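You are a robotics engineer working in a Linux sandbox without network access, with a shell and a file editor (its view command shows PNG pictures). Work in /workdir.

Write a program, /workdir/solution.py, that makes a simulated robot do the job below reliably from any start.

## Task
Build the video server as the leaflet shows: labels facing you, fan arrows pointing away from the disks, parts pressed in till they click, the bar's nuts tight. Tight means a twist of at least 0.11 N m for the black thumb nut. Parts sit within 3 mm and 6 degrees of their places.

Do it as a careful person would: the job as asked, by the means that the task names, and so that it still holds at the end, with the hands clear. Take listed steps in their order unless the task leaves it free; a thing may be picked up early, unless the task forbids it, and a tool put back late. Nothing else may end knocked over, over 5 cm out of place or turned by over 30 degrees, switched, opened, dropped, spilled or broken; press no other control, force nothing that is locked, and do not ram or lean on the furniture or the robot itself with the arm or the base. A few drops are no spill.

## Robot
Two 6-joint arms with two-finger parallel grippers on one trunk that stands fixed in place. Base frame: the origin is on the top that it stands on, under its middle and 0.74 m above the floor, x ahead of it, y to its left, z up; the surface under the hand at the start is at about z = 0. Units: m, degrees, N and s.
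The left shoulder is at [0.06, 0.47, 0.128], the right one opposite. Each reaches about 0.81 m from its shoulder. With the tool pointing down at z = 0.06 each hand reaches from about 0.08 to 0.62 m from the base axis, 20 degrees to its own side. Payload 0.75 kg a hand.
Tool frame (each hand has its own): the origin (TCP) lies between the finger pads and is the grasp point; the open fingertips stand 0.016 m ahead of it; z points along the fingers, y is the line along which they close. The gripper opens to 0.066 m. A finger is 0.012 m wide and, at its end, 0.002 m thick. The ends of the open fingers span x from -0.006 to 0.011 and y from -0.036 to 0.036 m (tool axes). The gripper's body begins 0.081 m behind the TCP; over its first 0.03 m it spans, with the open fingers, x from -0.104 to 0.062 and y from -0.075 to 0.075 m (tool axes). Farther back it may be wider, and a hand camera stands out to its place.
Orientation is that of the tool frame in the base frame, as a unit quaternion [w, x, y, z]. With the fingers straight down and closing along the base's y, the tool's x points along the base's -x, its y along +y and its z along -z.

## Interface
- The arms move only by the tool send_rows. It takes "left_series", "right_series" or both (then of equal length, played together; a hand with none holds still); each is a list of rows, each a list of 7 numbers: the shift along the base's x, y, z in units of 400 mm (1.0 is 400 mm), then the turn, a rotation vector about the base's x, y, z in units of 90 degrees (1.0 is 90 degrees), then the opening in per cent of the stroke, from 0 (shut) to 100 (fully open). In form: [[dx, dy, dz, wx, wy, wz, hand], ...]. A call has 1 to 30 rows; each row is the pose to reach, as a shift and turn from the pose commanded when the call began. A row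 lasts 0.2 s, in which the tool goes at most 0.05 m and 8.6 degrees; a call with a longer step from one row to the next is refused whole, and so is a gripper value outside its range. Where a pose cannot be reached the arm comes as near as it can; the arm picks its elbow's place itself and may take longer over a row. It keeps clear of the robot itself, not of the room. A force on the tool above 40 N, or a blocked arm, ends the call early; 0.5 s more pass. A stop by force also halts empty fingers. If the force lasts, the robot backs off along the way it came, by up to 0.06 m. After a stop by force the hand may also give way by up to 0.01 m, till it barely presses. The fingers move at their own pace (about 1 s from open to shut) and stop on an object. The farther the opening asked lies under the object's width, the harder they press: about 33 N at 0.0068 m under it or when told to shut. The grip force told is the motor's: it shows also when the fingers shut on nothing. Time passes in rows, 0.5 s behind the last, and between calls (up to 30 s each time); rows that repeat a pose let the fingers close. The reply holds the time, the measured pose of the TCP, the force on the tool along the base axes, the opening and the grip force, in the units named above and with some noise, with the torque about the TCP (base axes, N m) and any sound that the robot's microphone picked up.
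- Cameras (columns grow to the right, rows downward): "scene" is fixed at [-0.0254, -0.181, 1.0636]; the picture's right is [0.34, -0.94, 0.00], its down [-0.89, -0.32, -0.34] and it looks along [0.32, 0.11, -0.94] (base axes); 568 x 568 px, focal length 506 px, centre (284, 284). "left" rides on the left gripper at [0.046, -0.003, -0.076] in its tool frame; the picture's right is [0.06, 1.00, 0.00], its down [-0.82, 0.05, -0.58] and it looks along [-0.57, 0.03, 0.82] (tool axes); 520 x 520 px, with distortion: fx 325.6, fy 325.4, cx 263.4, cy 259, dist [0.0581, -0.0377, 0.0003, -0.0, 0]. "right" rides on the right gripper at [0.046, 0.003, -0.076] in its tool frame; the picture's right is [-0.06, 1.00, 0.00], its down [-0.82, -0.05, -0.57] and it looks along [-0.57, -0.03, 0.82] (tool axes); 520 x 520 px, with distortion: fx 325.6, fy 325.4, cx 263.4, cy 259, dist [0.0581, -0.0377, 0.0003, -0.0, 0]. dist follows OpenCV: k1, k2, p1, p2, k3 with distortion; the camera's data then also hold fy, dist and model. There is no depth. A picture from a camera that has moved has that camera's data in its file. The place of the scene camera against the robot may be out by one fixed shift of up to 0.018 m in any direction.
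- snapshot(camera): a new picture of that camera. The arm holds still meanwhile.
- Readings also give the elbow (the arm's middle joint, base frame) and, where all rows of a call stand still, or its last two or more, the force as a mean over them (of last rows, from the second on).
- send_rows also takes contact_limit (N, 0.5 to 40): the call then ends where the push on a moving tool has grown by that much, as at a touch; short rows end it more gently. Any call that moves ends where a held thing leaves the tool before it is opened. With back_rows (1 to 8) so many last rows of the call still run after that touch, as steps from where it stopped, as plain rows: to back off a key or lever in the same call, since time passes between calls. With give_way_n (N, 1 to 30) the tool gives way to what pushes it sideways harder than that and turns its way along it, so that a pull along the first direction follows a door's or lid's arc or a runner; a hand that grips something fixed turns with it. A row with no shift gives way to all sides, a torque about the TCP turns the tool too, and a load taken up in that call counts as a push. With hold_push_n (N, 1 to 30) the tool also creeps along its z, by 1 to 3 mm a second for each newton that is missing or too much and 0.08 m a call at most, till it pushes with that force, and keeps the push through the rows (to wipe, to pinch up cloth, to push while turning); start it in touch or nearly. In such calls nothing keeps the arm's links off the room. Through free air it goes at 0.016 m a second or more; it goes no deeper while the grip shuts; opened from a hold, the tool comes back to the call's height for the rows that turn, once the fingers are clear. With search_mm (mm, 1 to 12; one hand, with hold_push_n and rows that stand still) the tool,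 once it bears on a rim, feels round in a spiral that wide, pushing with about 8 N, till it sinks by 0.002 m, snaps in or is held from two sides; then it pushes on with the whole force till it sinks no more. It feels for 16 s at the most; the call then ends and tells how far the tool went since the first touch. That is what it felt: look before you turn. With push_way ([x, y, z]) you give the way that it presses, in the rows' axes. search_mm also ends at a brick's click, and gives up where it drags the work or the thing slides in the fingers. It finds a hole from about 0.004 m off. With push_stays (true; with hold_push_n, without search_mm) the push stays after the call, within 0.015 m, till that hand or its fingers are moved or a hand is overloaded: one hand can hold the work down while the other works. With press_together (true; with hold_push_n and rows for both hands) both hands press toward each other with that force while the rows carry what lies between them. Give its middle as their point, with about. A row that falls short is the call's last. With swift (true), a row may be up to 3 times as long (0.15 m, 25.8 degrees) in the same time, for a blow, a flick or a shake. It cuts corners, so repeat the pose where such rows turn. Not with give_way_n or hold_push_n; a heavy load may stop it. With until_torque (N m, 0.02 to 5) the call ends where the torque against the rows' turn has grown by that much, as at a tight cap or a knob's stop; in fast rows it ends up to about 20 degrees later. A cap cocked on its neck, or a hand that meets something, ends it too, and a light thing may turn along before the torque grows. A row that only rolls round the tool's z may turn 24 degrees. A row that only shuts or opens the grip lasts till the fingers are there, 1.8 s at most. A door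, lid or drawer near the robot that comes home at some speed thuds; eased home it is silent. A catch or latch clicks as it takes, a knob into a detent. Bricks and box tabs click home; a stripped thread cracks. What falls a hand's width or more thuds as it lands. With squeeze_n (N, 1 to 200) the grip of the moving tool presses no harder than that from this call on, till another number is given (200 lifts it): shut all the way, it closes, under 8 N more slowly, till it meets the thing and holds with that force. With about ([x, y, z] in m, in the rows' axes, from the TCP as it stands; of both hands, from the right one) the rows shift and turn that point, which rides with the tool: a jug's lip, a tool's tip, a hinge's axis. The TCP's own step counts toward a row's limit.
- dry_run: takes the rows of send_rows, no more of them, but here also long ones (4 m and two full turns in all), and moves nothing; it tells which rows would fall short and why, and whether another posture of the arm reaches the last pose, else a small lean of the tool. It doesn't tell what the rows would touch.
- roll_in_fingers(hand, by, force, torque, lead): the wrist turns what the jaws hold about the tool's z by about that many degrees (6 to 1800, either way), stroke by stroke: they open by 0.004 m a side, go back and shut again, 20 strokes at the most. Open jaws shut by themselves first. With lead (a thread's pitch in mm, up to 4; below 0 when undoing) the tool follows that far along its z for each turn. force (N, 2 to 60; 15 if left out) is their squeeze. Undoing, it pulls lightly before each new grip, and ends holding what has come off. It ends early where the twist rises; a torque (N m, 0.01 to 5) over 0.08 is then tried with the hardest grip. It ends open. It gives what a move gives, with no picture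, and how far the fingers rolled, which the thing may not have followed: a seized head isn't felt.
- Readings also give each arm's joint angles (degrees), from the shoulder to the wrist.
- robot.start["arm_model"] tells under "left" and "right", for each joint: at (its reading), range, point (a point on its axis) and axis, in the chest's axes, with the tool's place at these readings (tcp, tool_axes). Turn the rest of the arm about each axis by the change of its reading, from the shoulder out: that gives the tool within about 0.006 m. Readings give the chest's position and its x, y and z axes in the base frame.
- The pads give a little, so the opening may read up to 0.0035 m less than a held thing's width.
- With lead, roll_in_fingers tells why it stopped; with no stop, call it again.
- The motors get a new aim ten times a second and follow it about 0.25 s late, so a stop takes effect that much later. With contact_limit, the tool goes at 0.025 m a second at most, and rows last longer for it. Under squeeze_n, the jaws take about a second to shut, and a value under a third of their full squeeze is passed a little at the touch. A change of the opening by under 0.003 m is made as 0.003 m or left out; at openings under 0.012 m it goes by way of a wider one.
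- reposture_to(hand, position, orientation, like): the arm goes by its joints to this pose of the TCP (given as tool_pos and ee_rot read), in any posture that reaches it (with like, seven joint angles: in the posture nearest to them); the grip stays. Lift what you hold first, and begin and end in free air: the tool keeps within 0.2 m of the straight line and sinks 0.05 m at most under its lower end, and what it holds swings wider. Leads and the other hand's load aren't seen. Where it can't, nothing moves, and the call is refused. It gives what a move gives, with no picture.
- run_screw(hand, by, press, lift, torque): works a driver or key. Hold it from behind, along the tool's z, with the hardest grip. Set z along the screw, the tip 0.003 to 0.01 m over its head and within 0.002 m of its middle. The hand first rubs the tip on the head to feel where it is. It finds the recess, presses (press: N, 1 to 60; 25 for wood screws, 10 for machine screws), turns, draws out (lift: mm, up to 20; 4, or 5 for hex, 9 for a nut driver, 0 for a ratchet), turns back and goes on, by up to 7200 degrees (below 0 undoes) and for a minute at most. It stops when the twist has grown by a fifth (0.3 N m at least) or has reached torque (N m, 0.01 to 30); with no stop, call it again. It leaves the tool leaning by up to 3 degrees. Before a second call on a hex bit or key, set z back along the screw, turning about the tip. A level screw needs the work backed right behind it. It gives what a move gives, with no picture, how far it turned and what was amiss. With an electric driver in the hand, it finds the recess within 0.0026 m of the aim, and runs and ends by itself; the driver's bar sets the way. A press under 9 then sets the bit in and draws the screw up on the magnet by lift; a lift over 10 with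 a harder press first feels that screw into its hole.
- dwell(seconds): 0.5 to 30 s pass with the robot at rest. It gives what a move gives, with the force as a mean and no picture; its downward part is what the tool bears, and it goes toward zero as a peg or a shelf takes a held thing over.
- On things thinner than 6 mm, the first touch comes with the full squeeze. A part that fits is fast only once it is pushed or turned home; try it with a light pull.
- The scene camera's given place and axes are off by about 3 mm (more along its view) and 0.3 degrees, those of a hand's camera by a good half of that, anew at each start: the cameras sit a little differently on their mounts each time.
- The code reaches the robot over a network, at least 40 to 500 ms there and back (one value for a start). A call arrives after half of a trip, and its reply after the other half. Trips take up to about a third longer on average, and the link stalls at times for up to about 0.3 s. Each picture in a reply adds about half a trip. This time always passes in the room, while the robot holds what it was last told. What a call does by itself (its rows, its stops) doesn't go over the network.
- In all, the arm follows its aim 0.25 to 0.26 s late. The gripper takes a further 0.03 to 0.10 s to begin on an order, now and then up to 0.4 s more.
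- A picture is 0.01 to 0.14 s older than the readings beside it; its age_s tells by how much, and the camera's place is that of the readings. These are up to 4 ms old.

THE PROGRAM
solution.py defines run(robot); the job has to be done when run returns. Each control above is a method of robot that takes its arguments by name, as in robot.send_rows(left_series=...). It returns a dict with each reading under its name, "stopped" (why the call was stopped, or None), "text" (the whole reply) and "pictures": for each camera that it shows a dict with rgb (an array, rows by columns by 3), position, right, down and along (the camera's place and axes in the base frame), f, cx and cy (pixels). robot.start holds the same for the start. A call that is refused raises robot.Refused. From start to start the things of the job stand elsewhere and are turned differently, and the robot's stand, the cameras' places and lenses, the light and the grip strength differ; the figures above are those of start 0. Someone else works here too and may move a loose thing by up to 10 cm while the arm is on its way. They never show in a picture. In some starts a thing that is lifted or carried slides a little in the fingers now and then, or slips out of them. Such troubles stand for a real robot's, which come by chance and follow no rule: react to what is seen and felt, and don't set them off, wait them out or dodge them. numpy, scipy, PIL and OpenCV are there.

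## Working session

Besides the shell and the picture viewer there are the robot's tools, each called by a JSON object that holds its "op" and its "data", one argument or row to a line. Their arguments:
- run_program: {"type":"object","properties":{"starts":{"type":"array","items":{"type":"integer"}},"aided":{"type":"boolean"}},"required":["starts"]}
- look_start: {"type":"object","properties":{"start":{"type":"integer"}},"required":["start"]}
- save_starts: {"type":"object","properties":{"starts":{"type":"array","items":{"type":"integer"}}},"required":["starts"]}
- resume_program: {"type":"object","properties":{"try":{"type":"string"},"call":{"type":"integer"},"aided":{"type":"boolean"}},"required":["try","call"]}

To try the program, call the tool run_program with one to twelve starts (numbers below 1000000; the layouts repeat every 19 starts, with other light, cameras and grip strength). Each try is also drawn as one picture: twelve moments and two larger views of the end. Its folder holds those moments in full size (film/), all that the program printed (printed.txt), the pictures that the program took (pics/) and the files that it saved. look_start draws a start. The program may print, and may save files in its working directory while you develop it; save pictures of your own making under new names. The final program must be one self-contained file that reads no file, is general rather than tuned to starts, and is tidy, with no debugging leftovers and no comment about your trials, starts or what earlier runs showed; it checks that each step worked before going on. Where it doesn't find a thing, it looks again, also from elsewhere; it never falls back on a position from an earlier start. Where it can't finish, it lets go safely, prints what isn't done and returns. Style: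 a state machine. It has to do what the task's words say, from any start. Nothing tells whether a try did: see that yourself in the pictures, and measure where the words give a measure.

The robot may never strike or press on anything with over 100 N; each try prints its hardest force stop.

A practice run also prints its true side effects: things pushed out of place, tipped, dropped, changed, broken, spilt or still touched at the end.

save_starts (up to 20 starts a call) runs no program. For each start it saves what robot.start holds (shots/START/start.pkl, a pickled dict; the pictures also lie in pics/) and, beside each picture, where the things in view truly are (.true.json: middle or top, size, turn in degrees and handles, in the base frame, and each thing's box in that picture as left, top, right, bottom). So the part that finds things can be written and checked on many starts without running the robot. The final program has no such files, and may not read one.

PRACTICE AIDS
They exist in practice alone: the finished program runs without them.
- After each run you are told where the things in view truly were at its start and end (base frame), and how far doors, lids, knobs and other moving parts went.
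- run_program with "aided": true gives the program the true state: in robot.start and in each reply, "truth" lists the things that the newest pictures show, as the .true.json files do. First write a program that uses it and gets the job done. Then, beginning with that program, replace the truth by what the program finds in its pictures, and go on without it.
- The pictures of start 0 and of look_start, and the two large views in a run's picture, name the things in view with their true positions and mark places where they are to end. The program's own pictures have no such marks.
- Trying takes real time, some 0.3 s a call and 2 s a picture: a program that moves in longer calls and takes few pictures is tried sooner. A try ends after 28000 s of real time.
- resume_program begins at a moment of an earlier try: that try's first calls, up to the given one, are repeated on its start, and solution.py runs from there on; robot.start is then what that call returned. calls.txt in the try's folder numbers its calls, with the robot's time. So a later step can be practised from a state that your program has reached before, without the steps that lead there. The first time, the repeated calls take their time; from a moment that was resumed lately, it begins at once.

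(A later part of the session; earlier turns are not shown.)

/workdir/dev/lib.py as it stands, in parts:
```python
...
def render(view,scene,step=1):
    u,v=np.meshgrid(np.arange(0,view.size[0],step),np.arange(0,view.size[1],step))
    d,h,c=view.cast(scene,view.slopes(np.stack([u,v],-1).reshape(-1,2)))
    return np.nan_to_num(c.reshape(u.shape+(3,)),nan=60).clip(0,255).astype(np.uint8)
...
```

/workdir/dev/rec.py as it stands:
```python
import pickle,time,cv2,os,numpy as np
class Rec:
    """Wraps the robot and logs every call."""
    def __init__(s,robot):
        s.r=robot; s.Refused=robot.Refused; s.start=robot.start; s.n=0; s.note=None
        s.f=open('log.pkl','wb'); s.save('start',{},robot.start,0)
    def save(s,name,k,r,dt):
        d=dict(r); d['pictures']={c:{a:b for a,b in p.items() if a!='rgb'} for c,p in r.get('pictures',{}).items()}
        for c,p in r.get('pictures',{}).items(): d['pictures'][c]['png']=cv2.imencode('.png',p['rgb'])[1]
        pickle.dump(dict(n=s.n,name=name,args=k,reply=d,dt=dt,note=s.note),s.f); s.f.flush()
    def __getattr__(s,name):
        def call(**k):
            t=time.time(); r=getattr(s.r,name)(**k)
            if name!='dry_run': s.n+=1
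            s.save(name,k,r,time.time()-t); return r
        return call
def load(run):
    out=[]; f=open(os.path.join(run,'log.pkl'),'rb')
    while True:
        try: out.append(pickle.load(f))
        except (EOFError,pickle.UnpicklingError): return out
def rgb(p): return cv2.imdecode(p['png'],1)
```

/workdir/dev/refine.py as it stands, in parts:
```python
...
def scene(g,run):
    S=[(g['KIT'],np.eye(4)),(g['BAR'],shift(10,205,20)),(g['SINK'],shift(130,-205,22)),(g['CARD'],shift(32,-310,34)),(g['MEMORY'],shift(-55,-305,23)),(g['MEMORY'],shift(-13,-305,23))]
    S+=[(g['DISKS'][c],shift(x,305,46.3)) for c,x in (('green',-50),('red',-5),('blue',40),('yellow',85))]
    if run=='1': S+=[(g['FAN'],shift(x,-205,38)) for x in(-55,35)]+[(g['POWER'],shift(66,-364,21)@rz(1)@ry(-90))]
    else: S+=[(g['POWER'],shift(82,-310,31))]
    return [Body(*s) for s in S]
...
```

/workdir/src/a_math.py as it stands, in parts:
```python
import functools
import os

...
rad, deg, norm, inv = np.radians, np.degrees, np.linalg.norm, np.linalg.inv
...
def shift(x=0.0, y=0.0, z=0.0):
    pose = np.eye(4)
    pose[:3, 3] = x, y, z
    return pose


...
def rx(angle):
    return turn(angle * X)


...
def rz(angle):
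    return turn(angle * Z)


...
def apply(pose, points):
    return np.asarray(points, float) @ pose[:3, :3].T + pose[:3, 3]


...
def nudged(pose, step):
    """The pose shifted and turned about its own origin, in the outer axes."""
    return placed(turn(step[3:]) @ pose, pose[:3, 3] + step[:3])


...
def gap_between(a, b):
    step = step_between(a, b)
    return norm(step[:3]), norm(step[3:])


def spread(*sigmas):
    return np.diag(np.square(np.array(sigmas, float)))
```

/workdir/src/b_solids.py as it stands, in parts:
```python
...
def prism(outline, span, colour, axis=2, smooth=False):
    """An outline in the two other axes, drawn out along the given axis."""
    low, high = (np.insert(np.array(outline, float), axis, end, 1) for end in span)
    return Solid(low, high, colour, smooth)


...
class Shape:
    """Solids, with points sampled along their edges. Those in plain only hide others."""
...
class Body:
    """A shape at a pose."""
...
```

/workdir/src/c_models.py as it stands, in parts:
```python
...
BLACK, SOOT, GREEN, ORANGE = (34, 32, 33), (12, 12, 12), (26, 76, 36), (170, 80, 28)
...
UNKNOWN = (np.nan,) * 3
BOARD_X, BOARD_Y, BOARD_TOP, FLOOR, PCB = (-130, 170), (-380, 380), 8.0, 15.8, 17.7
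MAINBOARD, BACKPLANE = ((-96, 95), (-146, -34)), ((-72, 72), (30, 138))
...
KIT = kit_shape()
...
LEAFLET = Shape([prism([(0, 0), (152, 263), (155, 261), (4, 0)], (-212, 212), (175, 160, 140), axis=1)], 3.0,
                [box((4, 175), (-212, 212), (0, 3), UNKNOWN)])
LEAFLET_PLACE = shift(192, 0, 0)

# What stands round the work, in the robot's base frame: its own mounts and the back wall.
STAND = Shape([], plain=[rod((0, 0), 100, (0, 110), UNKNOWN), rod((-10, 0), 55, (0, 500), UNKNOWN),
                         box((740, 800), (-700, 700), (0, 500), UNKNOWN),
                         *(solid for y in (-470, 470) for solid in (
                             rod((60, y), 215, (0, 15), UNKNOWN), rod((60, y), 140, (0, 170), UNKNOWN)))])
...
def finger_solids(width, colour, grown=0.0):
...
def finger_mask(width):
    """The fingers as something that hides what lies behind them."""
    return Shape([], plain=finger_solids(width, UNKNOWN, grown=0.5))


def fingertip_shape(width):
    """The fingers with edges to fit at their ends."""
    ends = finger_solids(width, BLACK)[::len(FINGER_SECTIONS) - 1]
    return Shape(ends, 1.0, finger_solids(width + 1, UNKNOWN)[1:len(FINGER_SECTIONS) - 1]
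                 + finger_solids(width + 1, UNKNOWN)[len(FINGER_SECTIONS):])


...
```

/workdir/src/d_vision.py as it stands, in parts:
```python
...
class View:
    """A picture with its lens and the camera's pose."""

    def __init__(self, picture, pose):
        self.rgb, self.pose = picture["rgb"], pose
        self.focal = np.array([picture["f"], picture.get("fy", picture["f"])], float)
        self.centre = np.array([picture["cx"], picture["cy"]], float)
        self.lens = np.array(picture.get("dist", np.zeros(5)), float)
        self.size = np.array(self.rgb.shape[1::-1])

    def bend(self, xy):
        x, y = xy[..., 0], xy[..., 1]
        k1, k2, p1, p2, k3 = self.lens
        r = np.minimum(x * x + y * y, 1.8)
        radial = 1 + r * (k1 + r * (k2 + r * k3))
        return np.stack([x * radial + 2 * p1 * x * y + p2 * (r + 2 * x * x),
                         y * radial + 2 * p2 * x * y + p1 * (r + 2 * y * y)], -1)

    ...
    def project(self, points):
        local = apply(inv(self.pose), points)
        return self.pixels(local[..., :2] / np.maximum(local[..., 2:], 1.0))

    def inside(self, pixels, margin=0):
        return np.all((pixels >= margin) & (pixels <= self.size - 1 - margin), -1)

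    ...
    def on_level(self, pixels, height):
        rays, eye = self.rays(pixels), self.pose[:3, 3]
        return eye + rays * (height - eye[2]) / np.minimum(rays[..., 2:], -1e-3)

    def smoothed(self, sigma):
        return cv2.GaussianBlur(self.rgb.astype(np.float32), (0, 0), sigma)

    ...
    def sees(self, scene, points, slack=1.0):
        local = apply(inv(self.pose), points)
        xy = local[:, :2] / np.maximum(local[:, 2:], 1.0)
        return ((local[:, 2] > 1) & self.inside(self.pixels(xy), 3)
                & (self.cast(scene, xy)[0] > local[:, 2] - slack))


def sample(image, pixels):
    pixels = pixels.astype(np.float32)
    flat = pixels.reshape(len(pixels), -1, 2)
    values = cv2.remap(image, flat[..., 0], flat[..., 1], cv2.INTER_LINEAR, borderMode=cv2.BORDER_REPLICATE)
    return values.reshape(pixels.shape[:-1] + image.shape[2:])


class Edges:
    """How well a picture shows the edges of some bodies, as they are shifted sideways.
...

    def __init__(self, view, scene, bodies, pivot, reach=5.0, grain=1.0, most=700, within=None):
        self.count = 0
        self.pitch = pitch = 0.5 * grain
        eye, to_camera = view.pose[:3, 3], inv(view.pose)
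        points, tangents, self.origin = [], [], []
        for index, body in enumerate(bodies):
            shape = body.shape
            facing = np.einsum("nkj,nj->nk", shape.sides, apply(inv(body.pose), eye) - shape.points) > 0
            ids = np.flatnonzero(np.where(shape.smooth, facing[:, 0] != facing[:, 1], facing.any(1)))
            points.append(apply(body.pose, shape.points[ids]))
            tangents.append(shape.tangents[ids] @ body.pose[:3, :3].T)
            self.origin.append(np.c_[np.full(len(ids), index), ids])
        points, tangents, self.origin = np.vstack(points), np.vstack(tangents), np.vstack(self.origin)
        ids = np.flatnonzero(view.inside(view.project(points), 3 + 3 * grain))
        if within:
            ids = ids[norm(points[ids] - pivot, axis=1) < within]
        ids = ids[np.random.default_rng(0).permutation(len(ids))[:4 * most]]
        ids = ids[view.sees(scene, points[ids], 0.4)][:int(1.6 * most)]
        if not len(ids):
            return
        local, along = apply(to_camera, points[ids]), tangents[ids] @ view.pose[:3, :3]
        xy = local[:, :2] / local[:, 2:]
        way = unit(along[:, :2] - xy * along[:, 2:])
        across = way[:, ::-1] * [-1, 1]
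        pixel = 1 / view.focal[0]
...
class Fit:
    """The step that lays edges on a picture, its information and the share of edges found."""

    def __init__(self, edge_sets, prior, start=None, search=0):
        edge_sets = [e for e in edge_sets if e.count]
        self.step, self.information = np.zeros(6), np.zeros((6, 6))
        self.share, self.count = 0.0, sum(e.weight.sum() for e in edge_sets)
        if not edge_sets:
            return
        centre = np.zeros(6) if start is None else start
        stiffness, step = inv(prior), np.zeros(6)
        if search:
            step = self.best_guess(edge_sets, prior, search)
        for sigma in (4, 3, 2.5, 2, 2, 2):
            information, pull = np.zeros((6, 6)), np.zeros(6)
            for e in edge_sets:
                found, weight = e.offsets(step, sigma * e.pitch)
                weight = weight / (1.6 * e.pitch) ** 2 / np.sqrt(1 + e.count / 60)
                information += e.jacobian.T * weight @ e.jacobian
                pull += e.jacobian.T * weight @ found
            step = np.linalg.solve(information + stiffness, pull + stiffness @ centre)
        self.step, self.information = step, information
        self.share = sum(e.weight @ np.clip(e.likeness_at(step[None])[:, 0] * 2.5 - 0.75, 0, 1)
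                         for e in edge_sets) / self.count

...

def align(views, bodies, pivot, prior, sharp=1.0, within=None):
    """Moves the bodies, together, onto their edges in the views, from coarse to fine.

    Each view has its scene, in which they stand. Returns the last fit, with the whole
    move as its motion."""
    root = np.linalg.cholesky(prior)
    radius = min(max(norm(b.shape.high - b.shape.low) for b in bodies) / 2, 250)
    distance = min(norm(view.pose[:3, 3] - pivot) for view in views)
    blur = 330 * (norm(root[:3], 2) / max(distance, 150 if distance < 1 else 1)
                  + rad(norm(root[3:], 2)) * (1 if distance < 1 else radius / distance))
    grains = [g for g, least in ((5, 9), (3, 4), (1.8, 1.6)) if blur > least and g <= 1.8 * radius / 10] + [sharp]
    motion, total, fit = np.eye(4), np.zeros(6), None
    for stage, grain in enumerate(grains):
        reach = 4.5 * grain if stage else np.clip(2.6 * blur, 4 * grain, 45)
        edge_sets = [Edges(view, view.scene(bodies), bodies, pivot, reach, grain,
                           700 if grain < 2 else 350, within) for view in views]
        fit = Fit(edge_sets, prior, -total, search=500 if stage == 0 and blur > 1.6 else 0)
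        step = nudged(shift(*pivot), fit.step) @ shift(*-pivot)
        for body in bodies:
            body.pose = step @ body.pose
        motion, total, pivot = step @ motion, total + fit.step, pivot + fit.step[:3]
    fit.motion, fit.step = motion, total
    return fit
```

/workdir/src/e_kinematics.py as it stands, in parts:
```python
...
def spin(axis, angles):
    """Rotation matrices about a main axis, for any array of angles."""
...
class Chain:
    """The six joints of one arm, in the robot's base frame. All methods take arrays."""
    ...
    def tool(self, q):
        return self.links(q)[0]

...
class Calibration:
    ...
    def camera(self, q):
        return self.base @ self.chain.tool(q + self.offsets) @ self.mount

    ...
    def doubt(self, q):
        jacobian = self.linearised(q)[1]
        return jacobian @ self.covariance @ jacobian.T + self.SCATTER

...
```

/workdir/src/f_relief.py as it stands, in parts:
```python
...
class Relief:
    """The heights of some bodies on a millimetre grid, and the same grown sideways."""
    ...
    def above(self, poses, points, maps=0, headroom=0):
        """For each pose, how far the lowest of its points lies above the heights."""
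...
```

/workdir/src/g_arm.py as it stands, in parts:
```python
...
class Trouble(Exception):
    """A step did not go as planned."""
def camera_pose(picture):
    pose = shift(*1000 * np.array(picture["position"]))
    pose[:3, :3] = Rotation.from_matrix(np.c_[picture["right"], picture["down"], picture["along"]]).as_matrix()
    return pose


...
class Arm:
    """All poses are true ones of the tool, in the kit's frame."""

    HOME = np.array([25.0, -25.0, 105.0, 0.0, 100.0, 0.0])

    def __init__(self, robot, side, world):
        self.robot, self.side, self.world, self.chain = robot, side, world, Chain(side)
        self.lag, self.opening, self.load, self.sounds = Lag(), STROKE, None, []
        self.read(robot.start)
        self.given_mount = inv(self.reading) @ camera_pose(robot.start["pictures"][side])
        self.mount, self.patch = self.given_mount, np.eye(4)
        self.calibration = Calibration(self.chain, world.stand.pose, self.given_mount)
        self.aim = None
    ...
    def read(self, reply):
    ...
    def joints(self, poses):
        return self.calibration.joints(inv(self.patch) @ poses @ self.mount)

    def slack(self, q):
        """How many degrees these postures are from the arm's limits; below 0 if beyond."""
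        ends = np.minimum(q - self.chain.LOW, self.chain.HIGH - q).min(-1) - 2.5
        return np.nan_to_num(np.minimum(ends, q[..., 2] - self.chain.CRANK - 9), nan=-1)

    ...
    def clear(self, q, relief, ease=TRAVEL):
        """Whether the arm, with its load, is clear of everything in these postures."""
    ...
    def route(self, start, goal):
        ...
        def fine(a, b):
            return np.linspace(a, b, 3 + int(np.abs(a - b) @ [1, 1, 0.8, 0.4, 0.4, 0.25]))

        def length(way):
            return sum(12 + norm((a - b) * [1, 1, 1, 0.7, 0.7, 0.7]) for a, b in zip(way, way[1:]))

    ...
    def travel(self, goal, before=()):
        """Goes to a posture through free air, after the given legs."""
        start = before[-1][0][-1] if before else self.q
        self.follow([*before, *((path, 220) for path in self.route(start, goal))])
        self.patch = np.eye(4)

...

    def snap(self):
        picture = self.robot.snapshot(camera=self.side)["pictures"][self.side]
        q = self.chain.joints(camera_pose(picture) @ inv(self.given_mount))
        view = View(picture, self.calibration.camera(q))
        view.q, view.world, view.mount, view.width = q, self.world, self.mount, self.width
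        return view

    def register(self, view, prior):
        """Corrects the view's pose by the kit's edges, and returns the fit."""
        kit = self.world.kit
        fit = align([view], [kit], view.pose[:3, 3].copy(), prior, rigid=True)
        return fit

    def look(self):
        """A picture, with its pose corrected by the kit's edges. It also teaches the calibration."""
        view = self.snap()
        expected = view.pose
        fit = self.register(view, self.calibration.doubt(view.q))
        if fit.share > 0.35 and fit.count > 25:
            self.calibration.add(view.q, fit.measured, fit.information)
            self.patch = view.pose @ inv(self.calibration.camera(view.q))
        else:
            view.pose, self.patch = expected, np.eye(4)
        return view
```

```bash
cd /workdir; python - <<'E'
import re
p='src/d_vision.py'; s=open(p).read()
s=s.replace('''    """A picture with its lens and the camera's pose."""

    def __init__(self, picture, pose):
        self.rgb, self.pose = picture["rgb"], pose
''','''    """A picture with its lens, the camera's pose and what is known to be in it: the
    scenery, and the riders, whose poses are given in the camera's frame."""

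    def __init__(self, picture, pose, scenery=(), riders=()):
        self.rgb, self.pose, self.scenery, self.riders = picture["rgb"], pose, scenery, riders
''')
s=s.replace('''    def bend(self, xy):''','''    def scene(self, bodies=()):
        return [*bodies, *(body for body in self.scenery if body not in bodies),
                *(Body(rider.shape, self.pose @ rider.pose) for rider in self.riders)]

    def bend(self, xy):''')
s=s.replace('''        self.step, self.information = np.zeros(6), np.zeros((6, 6))
''','''        self.step, self.bias, self.information = np.zeros(6), np.zeros(6), np.zeros((6, 6))
''')
s=s.replace('''        self.step, self.information = step, information
''','''        self.step, self.information = step, information
        self.bias = step - np.linalg.solve(information + 0.02 * stiffness, pull + 0.02 * stiffness @ centre)
''')
s=s.replace('''"""The step that lays edges on a picture, its information and the share of edges found."""''','''"""The step that lays edges on a picture, its information, the bias that the prior gave
    it and the share of edges found."""''')
i=s.index('def align(')
s=s[:i]+'''def align(views, bodies, pivot, prior, move_views=False, finest=1.0):
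    """Lays the bodies on their edges in the views, from coarse to fine. Moves either the
    bodies together or the views. Returns the last fit, with the whole step."""
    points = np.vstack([apply(body.pose, body.shape.points[::3]) for body in bodies])
    steps = np.linalg.cholesky(prior).T[:, None]
    blur = size = 0.0
    for view in views:
        shown = points[view.inside(view.project(points))]
        if len(shown):
            moved = shown + steps[..., :3] + np.cross(rad(steps[..., 3:]), shown - pivot)
            blur = max(blur, np.median(norm(view.project(moved) - view.project(shown), axis=(0, 2))))
            size = max(size, np.ptp(view.project(shown), axis=0).max())
    grains = [grain for grain, least in ((5, 10), (3, 4.5), (1.8, 1.8))
              if blur > least and finest < grain < size / 14] + [finest]
    total = np.zeros(6)
    for stage, grain in enumerate(grains):
        reach = 4.5 * grain if stage else np.clip(2.4 * blur, 4 * grain, 45)
        edge_sets = [Edges(view, view.scene(bodies), bodies, pivot, reach, grain, 700 if grain < 2 else 350)
                     for view in views]
        fit = Fit(edge_sets, prior, -total, search=500 if stage == 0 and blur > 1.8 else 0)
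        motion = nudged(shift(*pivot), fit.step) @ shift(*-pivot)
        for thing in views if move_views else bodies:
            thing.pose = (inv(motion) if move_views else motion) @ thing.pose
        total, pivot = total + fit.step, apply(inv(motion) if move_views else motion, pivot)
    fit.step = total
    return fit


'''
s=s.replace("reach=5.0, grain=1.0, most=700, within=None):","reach=5.0, grain=1.0, most=700):")
s=s.replace('''        if within:
            ids = ids[norm(points[ids] - pivot, axis=1) < within]
''','')
open(p,'w').write(s)

p='src/g_arm.py'; s=open(p).read()
i=s.index('    # Sight')
s=s[:i]+'''    # Sight

    def snap(self):
        picture = self.robot.snapshot(camera=self.side)["pictures"][self.side]
        q = self.chain.joints(camera_pose(picture) @ inv(self.given_mount))
        if self.load:
            self.load.pose = self.pose @ self.load.in_hand
        view = View(picture, self.patch @ self.calibration.camera(q), self.world.bodies(),
                    [Body(finger_mask(round(self.width)), inv(self.mount))])
        view.q = q
        return view

    def look(self):
        """A picture, with its pose corrected by the kit's edges. It also teaches the calibration."""
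        self.patch = np.eye(4)
        view = self.snap()
        expected = view.pose
        fit = align([view], [self.world.kit], expected[:3, 3], self.calibration.doubt(view.q), move_views=True)
        view.fit = fit
        if fit.share > 0.35 and fit.count > 25:
            self.calibration.add(view.q, nudged(view.pose, fit.bias), fit.information)
            self.patch = view.pose @ inv(self.calibration.camera(view.q))
        else:
            view.pose = expected
        return view

    def vantage(self, point, distance, dislike=lambda ways: 0, slants=(0, 15, 30, 45), near=None):
        """A posture from which the camera sees the point. Dislike rates the ways of looking."""
        circle = np.arange(0, 360, 22.5)
        slant, azimuth, roll = (a.ravel() for a in np.meshgrid(slants, circle, circle))
        cameras = np.tile(np.eye(4), (len(slant), 1, 1))
        cameras[:, :3, :3] = spin(2, azimuth) @ spin(1, 180 - slant) @ spin(2, roll)
        ways = cameras[:, :3, 2].copy()
        cameras[:, :3, 3] = point - distance * ways
        q = self.calibration.joints(cameras @ rx(-self.SWEET_SPOT))
        cost = norm((q - (self.q if near is None else near)) * self.EFFORT, axis=1) + 0.6 * slant + dislike(ways)
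        order = np.flatnonzero((self.slack(q) > 0) & ((slant > 0) | (azimuth == 0)))
        order = order[np.argsort(cost[order])]
        relief = self.world.relief(self.load)
        for first in range(0, len(order), 24):
            ids = order[first:first + 24]
            ids = ids[self.clear(q[ids], relief)]
            sight = np.array([(0, 0, depth) for depth in np.linspace(0, distance - 60, 40)])
            ids = ids[relief.above(cameras[ids] @ rx(0), sight) > 0]
            if len(ids):
                return q[ids[0]]
        raise Trouble("there is no place to look from")

    def find_kit(self):
        """The first sighting of the kit, which is told by its two green boards."""
        for k in range(6):
            self.travel(self.vantage(np.array([10.0, 0, 20]) + 30 * (k % 3) * self.chain.sign * Y, 340,
                                     lambda ways: 90 * norm(ways - rz(25 * (k % 2))[:3, :3] @ [0.4, 0, -0.9], axis=1)))
            view = self.snap()
            for pose in [inv(place) @ view.pose for place in green_places(view)]:
                view.pose = pose
                pivot = view.on_level(view.centre - [0, 100], PCB)
                align([view], [self.world.kit], pivot, spread(9, 9, 7, 2.5, 2.5, 2.5), move_views=True, finest=2)
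                fit = align([view], [self.world.kit], view.pose[:3, 3], spread(3, 3, 3, 0.7, 0.7, 0.7), move_views=True)
                if fit.share > 0.42:
                    self.calibration.add(view.q, view.pose, fit.information)
                    self.world.stand.pose = self.calibration.base
                    view.fit = fit
                    return view
        raise Trouble("the kit is not to be seen")

    def find_fingers(self, views):
        """Corrects the camera's place on the hand by the open fingers in some pictures."""
        fingers = Body(fingertip_shape(self.width), np.eye(4))
        views = [copy.copy(view) for view in views]
        for view in views:
            view.pose, view.scenery, view.riders = self.mount, [BACKDROP], []
        fit = align(views, [fingers], self.mount[:3, 3], spread(1.8, 1.4, 2.2, 0.15, 0.15, 0.15))
        if fit.share > 0.3:
            self.mount = inv(fingers.pose) @ self.mount
        return fit


def green_places(view):
    """Poses of the kit that lay its boards on the green in a picture, the best first."""
    pitch = 6.0
    xs, ys = np.arange(-330, 330, pitch), np.arange(-420, 420, pitch)
    points = np.stack(np.meshgrid(xs, ys, [PCB], indexing="ij"), -1).reshape(-1, 3)
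    colours = sample(view.smoothed(1.5), view.project(points).reshape(len(xs), len(ys), 2))
    shown = view.sees(view.scene()[-1:], points).reshape(len(xs), len(ys))
    green = colours[..., 1] > 1.25 * np.maximum(colours[..., 0], colours[..., 2]) + 2
    evidence = (shown * np.where(green, 1, -0.25)).astype(np.float32)
    grid = np.stack(np.meshgrid(np.arange(-162, 163, pitch), np.arange(-240, 241, pitch), indexing="ij"), -1)
    peaks = []
    for yaw in (-12, -6, 0, 6, 12):
        x, y = np.moveaxis(grid @ rz(yaw)[:2, :2], -1, 0)
        pattern = np.full(x.shape, -0.7, np.float32)
        for (x0, x1), (y0, y1) in (MAINBOARD, BACKPLANE):
            pattern[(x > x0) & (x < x1) & (y > y0) & (y < y1)] = 1
        score = cv2.filter2D(evidence, -1, pattern, borderType=cv2.BORDER_CONSTANT)
        peaks += [(score[i, j] * (1 - abs(yaw) / 200), xs[i], ys[j], yaw)
                  for i, j in np.argwhere((score == cv2.dilate(score, np.ones((15, 15)))) & (score > 0))]
    places = []
    for _, x, y, yaw in sorted(peaks, reverse=True):
        if all(norm(place[:2, 3] - (x, y)) > 40 for place in places):
            places.append(shift(x, y) @ rz(yaw))
    return places[:3]


'''
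s=s.replace('''    HOME = np.array([25.0, -25.0, 105.0, 0.0, 100.0, 0.0])
''','''    HOME = np.array([10.0, -25.0, 105.0, 0.0, 100.0, 0.0])
    EFFORT = np.array([1, 1, 1, 0.7, 0.7, 0.5])
    SWEET_SPOT = 17
''')
s=s.replace("norm((a - b) * [1, 1, 1, 0.7, 0.7, 0.7])","norm((a - b) * self.EFFORT)").replace("cameras[ids] @ rx(0)","cameras[ids]")
open(p,'w').write(s)
s=open('src/a_math.py').read().replace("import functools\n","import copy\nimport functools\n"); open('src/a_math.py','w').write(s)
s=open('src/c_models.py').read()
s=s.rstrip('\n')+'''
BACKDROP = Body(Shape([], plain=[box((-400, 400), (-400, 400), (60, 70), (170, 180, 185))]), np.eye(4))


'''
open('src/c_models.py','w').write(s)
E
cat > src/h_world.py <<'E'
# ----------------------------------------------------------------------------
# What is known to be on the table
# ----------------------------------------------------------------------------

class World:
    """The kit, its surroundings and the parts found so far, in the kit's frame."""

    def __init__(self):
        self.kit, self.leaflet = Body(KIT, np.eye(4)), Body(LEAFLET, LEAFLET_PLACE)
        self.stand = Body(STAND, shift(-310, 5, 0))
        self.hazards = [Body(UNSURVEYED, np.eye(4))]
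        self.parts, self.reliefs = [], {}

    def bodies(self):
        return [self.kit, self.leaflet, self.stand, *self.parts]

    def relief(self, *without):
        fixed = [self.kit, self.leaflet, self.stand, *self.hazards]
        loose = [part for part in self.parts if part not in without]
        return self.kept_relief(loose, self.kept_relief(fixed))

    def kept_relief(self, bodies, ground=None):
        key = ground, *((body.shape, body.pose.tobytes()) for body in bodies)
        self.reliefs[key] = self.reliefs.pop(key, None) or Relief(bodies, ground)
        if len(self.reliefs) > 4:
            del self.reliefs[next(iter(self.reliefs))]
        return self.reliefs[key]


E
python - <<'E'
s=open('/workdir/src/c_models.py').read()
s=s.replace('''LEAFLET_PLACE = shift(192, 0, 0)
''','''LEAFLET_PLACE = shift(192, 0, 0)
UNSURVEYED = Shape([], plain=[box((-480, 540), (-720, 720), (0, 95), UNKNOWN),
                              prism([(160, 0), (330, 300), (540, 300), (540, 0)], (-260, 260), UNKNOWN, axis=1)])
''')
open('/workdir/src/c_models.py','w').write(s)
E
cat > dev/t_survey.py <<'E'
import sys,time,pickle; sys.path.insert(0,'/workdir/dev')
exec(open('/workdir/dev/lib.py').read())
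from rec import Rec
SURVEY={'right':[(130,-120),(130,30),(-200,-30),(-200,-250),(-60,-290),(-50,-420),(120,-420),(260,-330),(90,-260)],
        'left':[(130,120),(260,280),(130,330),(20,290),(-110,330),(-200,200)]}
def run(robot):
    robot=Rec(robot); w=World(); arms={s:Arm(robot,s,w) for s in ('left','right')}; out={}
    arms['left'].travel(Arm.HOME)
    for s in ('right','left'):
        a=arms[s]; t=time.process_time(); V=[a.find_kit()]; print(s,'kit',V[0].fit.share,a.calibration.values,'cpu %.2f'%(time.process_time()-t))
        for x,y in SURVEY[s]:
            t=time.process_time()
            try: q=a.vantage(np.array([x,y,10.]),290); a.travel(q)
            except Trouble as e: print(x,y,e); continue
            v=a.look(); V.append(v)
            print(x,y,'q',a.q,'miss',a.q-q,'share %.2f n %d'%(v.fit.share,v.fit.count),v.fit.step,'t',a.reply['time_s'],'cpu %.2f'%(time.process_time()-t))
        f=a.find_fingers(V); print('fingers',f.share,f.step,a.calibration.values)
        a.travel(Arm.HOME)
        out[s]=dict(cal=a.calibration.values,base=a.calibration.base,cov=a.calibration.covariance,mount=a.mount,given=a.given_mount,first_base=a.calibration.first_base,
                    views=[dict(pose=v.pose,q=v.q,png=cv2.imencode('.png',v.rgb)[1],f=v.focal,c=v.centre,lens=v.lens,share=v.fit.share,cam=a.calibration.camera(v.q)) for v in V])
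    pickle.dump(out,open('survey.pkl','wb'))
E
cat > dev/fake.py <<'E'
"""A crude stand-in for the robot (kinematics and rendered pictures), to catch plain bugs."""
import pickle
class Fake:
    class Refused(Exception): pass
    def __init__(s,start=0,kit=(285,-20),bodies=None):
        s.start=pickle.load(open(f'/workdir/shots/{start}/start.pkl','rb')); s.last=dict(s.start); s.t=0; s.base=shift(-kit[0],-kit[1],0); s.cmd={}; s.mount={}; s.w={}
        s.bodies=bodies if bodies is not None else [Body(KIT,np.eye(4)),Body(LEAFLET,LEAFLET_PLACE)]
        for side in ('left','right'):
            w,x,y,z=s.start[side+'_ee_rot']; T=shift(*1000*np.array(s.start[side+'_tool_pos'])); T[:3,:3]=Rotation.from_quat([x,y,z,w]).as_matrix()
            s.cmd[side]=T; s.mount[side]=inv(T)@camera_pose(s.start['pictures'][side]); s.w[side]=66.
    def reply(s):
        r=dict(s.last,pictures={},stopped=None,text='',time_s=round(s.t,1))
        for side,T in s.cmd.items():
            x,y,z,w=Rotation.from_matrix(T[:3,:3]).as_quat(); r[side+'_tool_pos']=list(T[:3,3]/1000); r[side+'_ee_rot']=[w,x,y,z]; r[side+'_width']=s.w[side]/1000
        return r
    def send_rows(s,**k):
        for side in s.cmd:
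            rows=k.get(side+'_series')
            if not rows: continue
            assert len(rows)<=30
            P=[s.cmd[side]]+[nudged(s.cmd[side],np.array(r[:6])*np.repeat([400,90],3)) for r in rows]
            for a,b in zip(P,P[1:]): g=gap_between(a,b); assert g[0]<50 and g[1]<8.6,g
            s.cmd[side]=P[-1]; s.w[side]=rows[-1][6]*.66; s.t+=.2*len(rows)+.6
        return s.reply()
    def reposture_to(s,hand,position,orientation):
        w,x,y,z=orientation; T=shift(*1000*np.array(position)); T[:3,:3]=Rotation.from_quat([x,y,z,w]).as_matrix(); s.cmd[hand]=T; s.t+=.85; return s.reply()
    def snapshot(s,camera):
        p=dict(s.start['pictures'][camera]); C=s.cmd[camera]@s.mount[camera]
        p.update(position=list(C[:3,3]/1000),right=list(C[:3,0]),down=list(C[:3,1]),along=list(C[:3,2]))
        v=View(p,s.base@C); p['rgb']=cv2.GaussianBlur(render(v,s.bodies+[Body(Shape(finger_solids(s.w[camera],BLACK)),s.base@s.cmd[camera])]),(0,0),.7); s.t+=.3
        return dict(pictures={camera:p},stopped=None,text='')
E
mkdir -p /tmp/w; cd /tmp/w; python - <<'E'
exec(open('/workdir/dev/t_survey.py').read()); exec(open('/workdir/dev/fake.py').read())
print(Chain('right').tool(Arm.HOME))
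run(Fake())
E
```

```text
[[  -0.98   -0.17    0.    279.24]
 [  -0.17    0.98    0.   -431.34]
 [  -0.      0.     -1.    277.45]
 [   0.      0.      0.      1.  ]]Traceback (most recent call last):
  File "<stdin>", line 3, in <module>
  File "<string>", line 10, in run
  File "/workdir/src/g_arm.py", line 253, in find_kit
    self.travel(self.vantage(np.array([10.0, 0, 20]) + 30 * (k % 3) * self.chain.sign * Y, 340,
                ~~~~~~~~~~~~^^^^^^^^^^^^^^^^^^^^^^^^^^^^^^^^^^^^^^^^^^^^^^^^^^^^^^^^^^^^^^^^^^^
                             lambda ways: 90 * norm(ways - rz(25 * (k % 2))[:3, :3] @ [0.4, 0, -0.9], axis=1)))
                             ^^^^^^^^^^^^^^^^^^^^^^^^^^^^^^^^^^^^^^^^^^^^^^^^^^^^^^^^^^^^^^^^^^^^^^^^^^^^^^^^^
  File "/workdir/src/g_arm.py", line 248, in vantage
    raise Trouble("there is no place to look from")
Trouble: there is no place to look from
```

```bash
cd /workdir; python - <<'E'
p='src/g_arm.py'; s=open(p).read()
s=s.replace('''        relief = self.world.relief(self.load)
        for first in range(0, len(order), 24):
            ids = order[first:first + 24]
            ids = ids[self.clear(q[ids], relief)]
            sight = np.array([(0, 0, depth) for depth in np.linspace(0, distance - 60, 40)])
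            ids = ids[relief.above(cameras[ids], sight) > 0]
''','''        relief, screen = self.world.relief(self.load), self.world.relief(self.load, *self.world.hazards)
        sight = np.outer(np.linspace(0, distance - 25, 80), Z)
        for first in range(0, len(order), 24):
            ids = order[first:first + 24]
            ids = ids[self.clear(q[ids], relief) & (screen.above(cameras[ids], sight) > 0)]
''')
open(p,'w').write(s)
p='src/h_world.py'; s=open(p).read()
s=s.replace('''        fixed = [self.kit, self.leaflet, self.stand, *self.hazards]
        loose = [part for part in self.parts if part not in without]
''','''        fixed = [self.kit, self.leaflet, self.stand]
        loose = [body for body in self.parts + self.hazards if body not in without]
''').replace("> 4:","> 5:")
open(p,'w').write(s)
E
cd /tmp/w; python - <<'E'
exec(open('/workdir/dev/t_survey.py').read()); exec(open('/workdir/dev/fake.py').read())
run(Fake())
E
```

```text
right kit 0.9964514046467147 [21.35 13.39  0.03 -0.01  0.01  0.55 -0.39  0.06 -0.09 -0.03 -0.01  0.15 -0.04  0.05 -0.03  0.    0.    0.  ] cpu 0.41
130 -120 q [45.13 26.29 56.94  2.88 98.   87.34] miss [-0.23  0.02  0.88 -0.25  0.34  0.02] share 1.00 n 624 [ 0.3   0.25 -0.08 -0.02 -0.03  0.01] t 7.8 cpu 0.27
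130 30 q [50.24 29.46 53.01 11.4  82.36 89.4 ] miss [ 0.17  0.   -0.41  0.17 -0.22  0.  ] share 1.00 n 619 [-0.02  0.03  0.01 -0.01  0.    0.01] t 9.5 cpu 0.25
-200 -30 q [ 69.33  26.2   60.41  25.07 104.74  94.39] miss [ 0.01 -1.1   0.31  0.03  0.2   0.  ] share 1.00 n 629 [ 0.02 -0.04  0.03  0.01  0.01 -0.01] t 12.0 cpu 0.24
-200 -250 q [ 63.67  25.81  80.45  17.46 118.36  92.03] miss [-0.16 -0.05  0.02 -0.18  0.02 -0.39] share 1.00 n 394 [-0.01  0.    0.06  0.01 -0.01  0.01] t 14.1 cpu 0.18
-60 -290 q [ 59.7   26.93  75.02  -3.25 119.19  84.95] miss [-0.01  0.69 -0.32 -0.02  0.   -0.06] share 1.00 n 554 [ 0.01  0.01 -0.02 -0.   -0.01 -0.01] t 15.8 cpu 0.17
-50 -420 q [ 35.33  19.32  90.49  -6.17 117.2   61.46] miss [-0.   -0.39  0.22 -0.   -0.23 -0.01] share 1.00 n 197 [ 0.02 -0.04  0.07  0.02 -0.01 -0.  ] t 17.9 cpu 0.15
120 -420 q [ 23.39  16.1   77.48 -10.41 104.56  67.61] miss [-0.   -0.02 -0.22 -0.   -0.02  0.32] share 1.00 n 195 [ 0.02 -0.03 -0.03 -0.    0.    0.  ] t 20.0 cpu 0.14
260 -330 q [14.7  20.33 66.32  5.12 88.7  78.  ] miss [-0.    0.36 -0.02  0.16 -0.    0.06] share 0.99 n 221 [-0.03  0.02  0.04 -0.   -0.   -0.  ] t 22.1 cpu 0.16
90 -260 q [ 19.12  21.58  67.87  17.86 106.3   88.08] miss [0.14 0.02 0.2  0.02 0.21 0.01] share 1.00 n 385 [ 0.05 -0.08  0.02  0.01  0.   -0.01] t 24.0 cpu 0.16
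fingers 0.9850025953698551 [-0.07 -0.03 -0.07 -0.01  0.06 -0.01] [21.55 14.54 -0.08 -0.    0.01  0.42 -0.41 -0.02  0.02 -0.01 -0.01 -0.    0.01  0.01 -0.05  0.    0.01 -0.  ]
left kit 0.9976750061215628 [22.11 15.14 -0.01 -0.01  0.01 -0.31 -0.36 -0.01  0.01  0.02 -0.01 -0.06 -0.05  0.04 -0.    0.    0.    0.  ] cpu 0.36
130 120 q [49.45  4.4  92.66 -0.15 68.73 44.11] miss [-0.2   0.05  0.59 -0.26 -0.   -0.3 ] share 0.99 n 583 [-0.01  0.11  0.01 -0.    0.02  0.  ] t 32.0 cpu 0.24
260 280 q [26.61  7.31 87.92  0.42 69.98 43.78] miss [-0.02  0.01 -0.32  0.16  0.35 -0.07] share 1.00 n 68 [ 0.   -0.07  0.01 -0.    0.    0.  ] t 34.1 cpu 0.15
130 330 q [26.66  2.07 89.99  2.35 89.61 45.93] miss [ 0.03 -0.7   0.29  0.02  0.05  0.27] share 1.00 n 159 [ 0.09  0.05 -0.15  0.    0.01  0.  ] t 35.8 cpu 0.16
20 290 q [27.71  0.58 93.91 13.88 97.15 47.01] miss [ 0.16 -0.05  0.03  0.    0.01  0.06] share 1.00 n 360 [-0.1  -0.02 -0.08 -0.   -0.02  0.01] t 37.5 cpu 0.15
-110 330 q [ 30.34  -4.97 105.86  16.81 104.68  51.74] miss [ 0.01 -0.01  0.01  0.    0.    0.02] share 1.00 n 328 [ 0.04  0.01  0.1  -0.   -0.   -0.01] t 39.2 cpu 0.13
-200 200 q [ 51.56  -6.19 108.15  28.13  94.15  45.06] miss [ 0.   -0.    0.    0.   -0.29 -0.24] share 1.00 n 575 [ 0.01  0.02 -0.1  -0.01 -0.01  0.01] t 41.3 cpu 0.17
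fingers 0.9799569398036283 [-0.06  0.03 -0.06  0.02  0.06  0.  ] [22.09 15.39  0.01  0.01  0.02 -0.36 -0.35  0.   -0.03 -0.01  0.02  0.    0.1   0.03  0.03  0.01 -0.01 -0.  ]
```

```bash
cd /workdir; echo "exec(open('/workdir/dev/t_survey.py').read())" > solution.py
```

```text
(no output)
```

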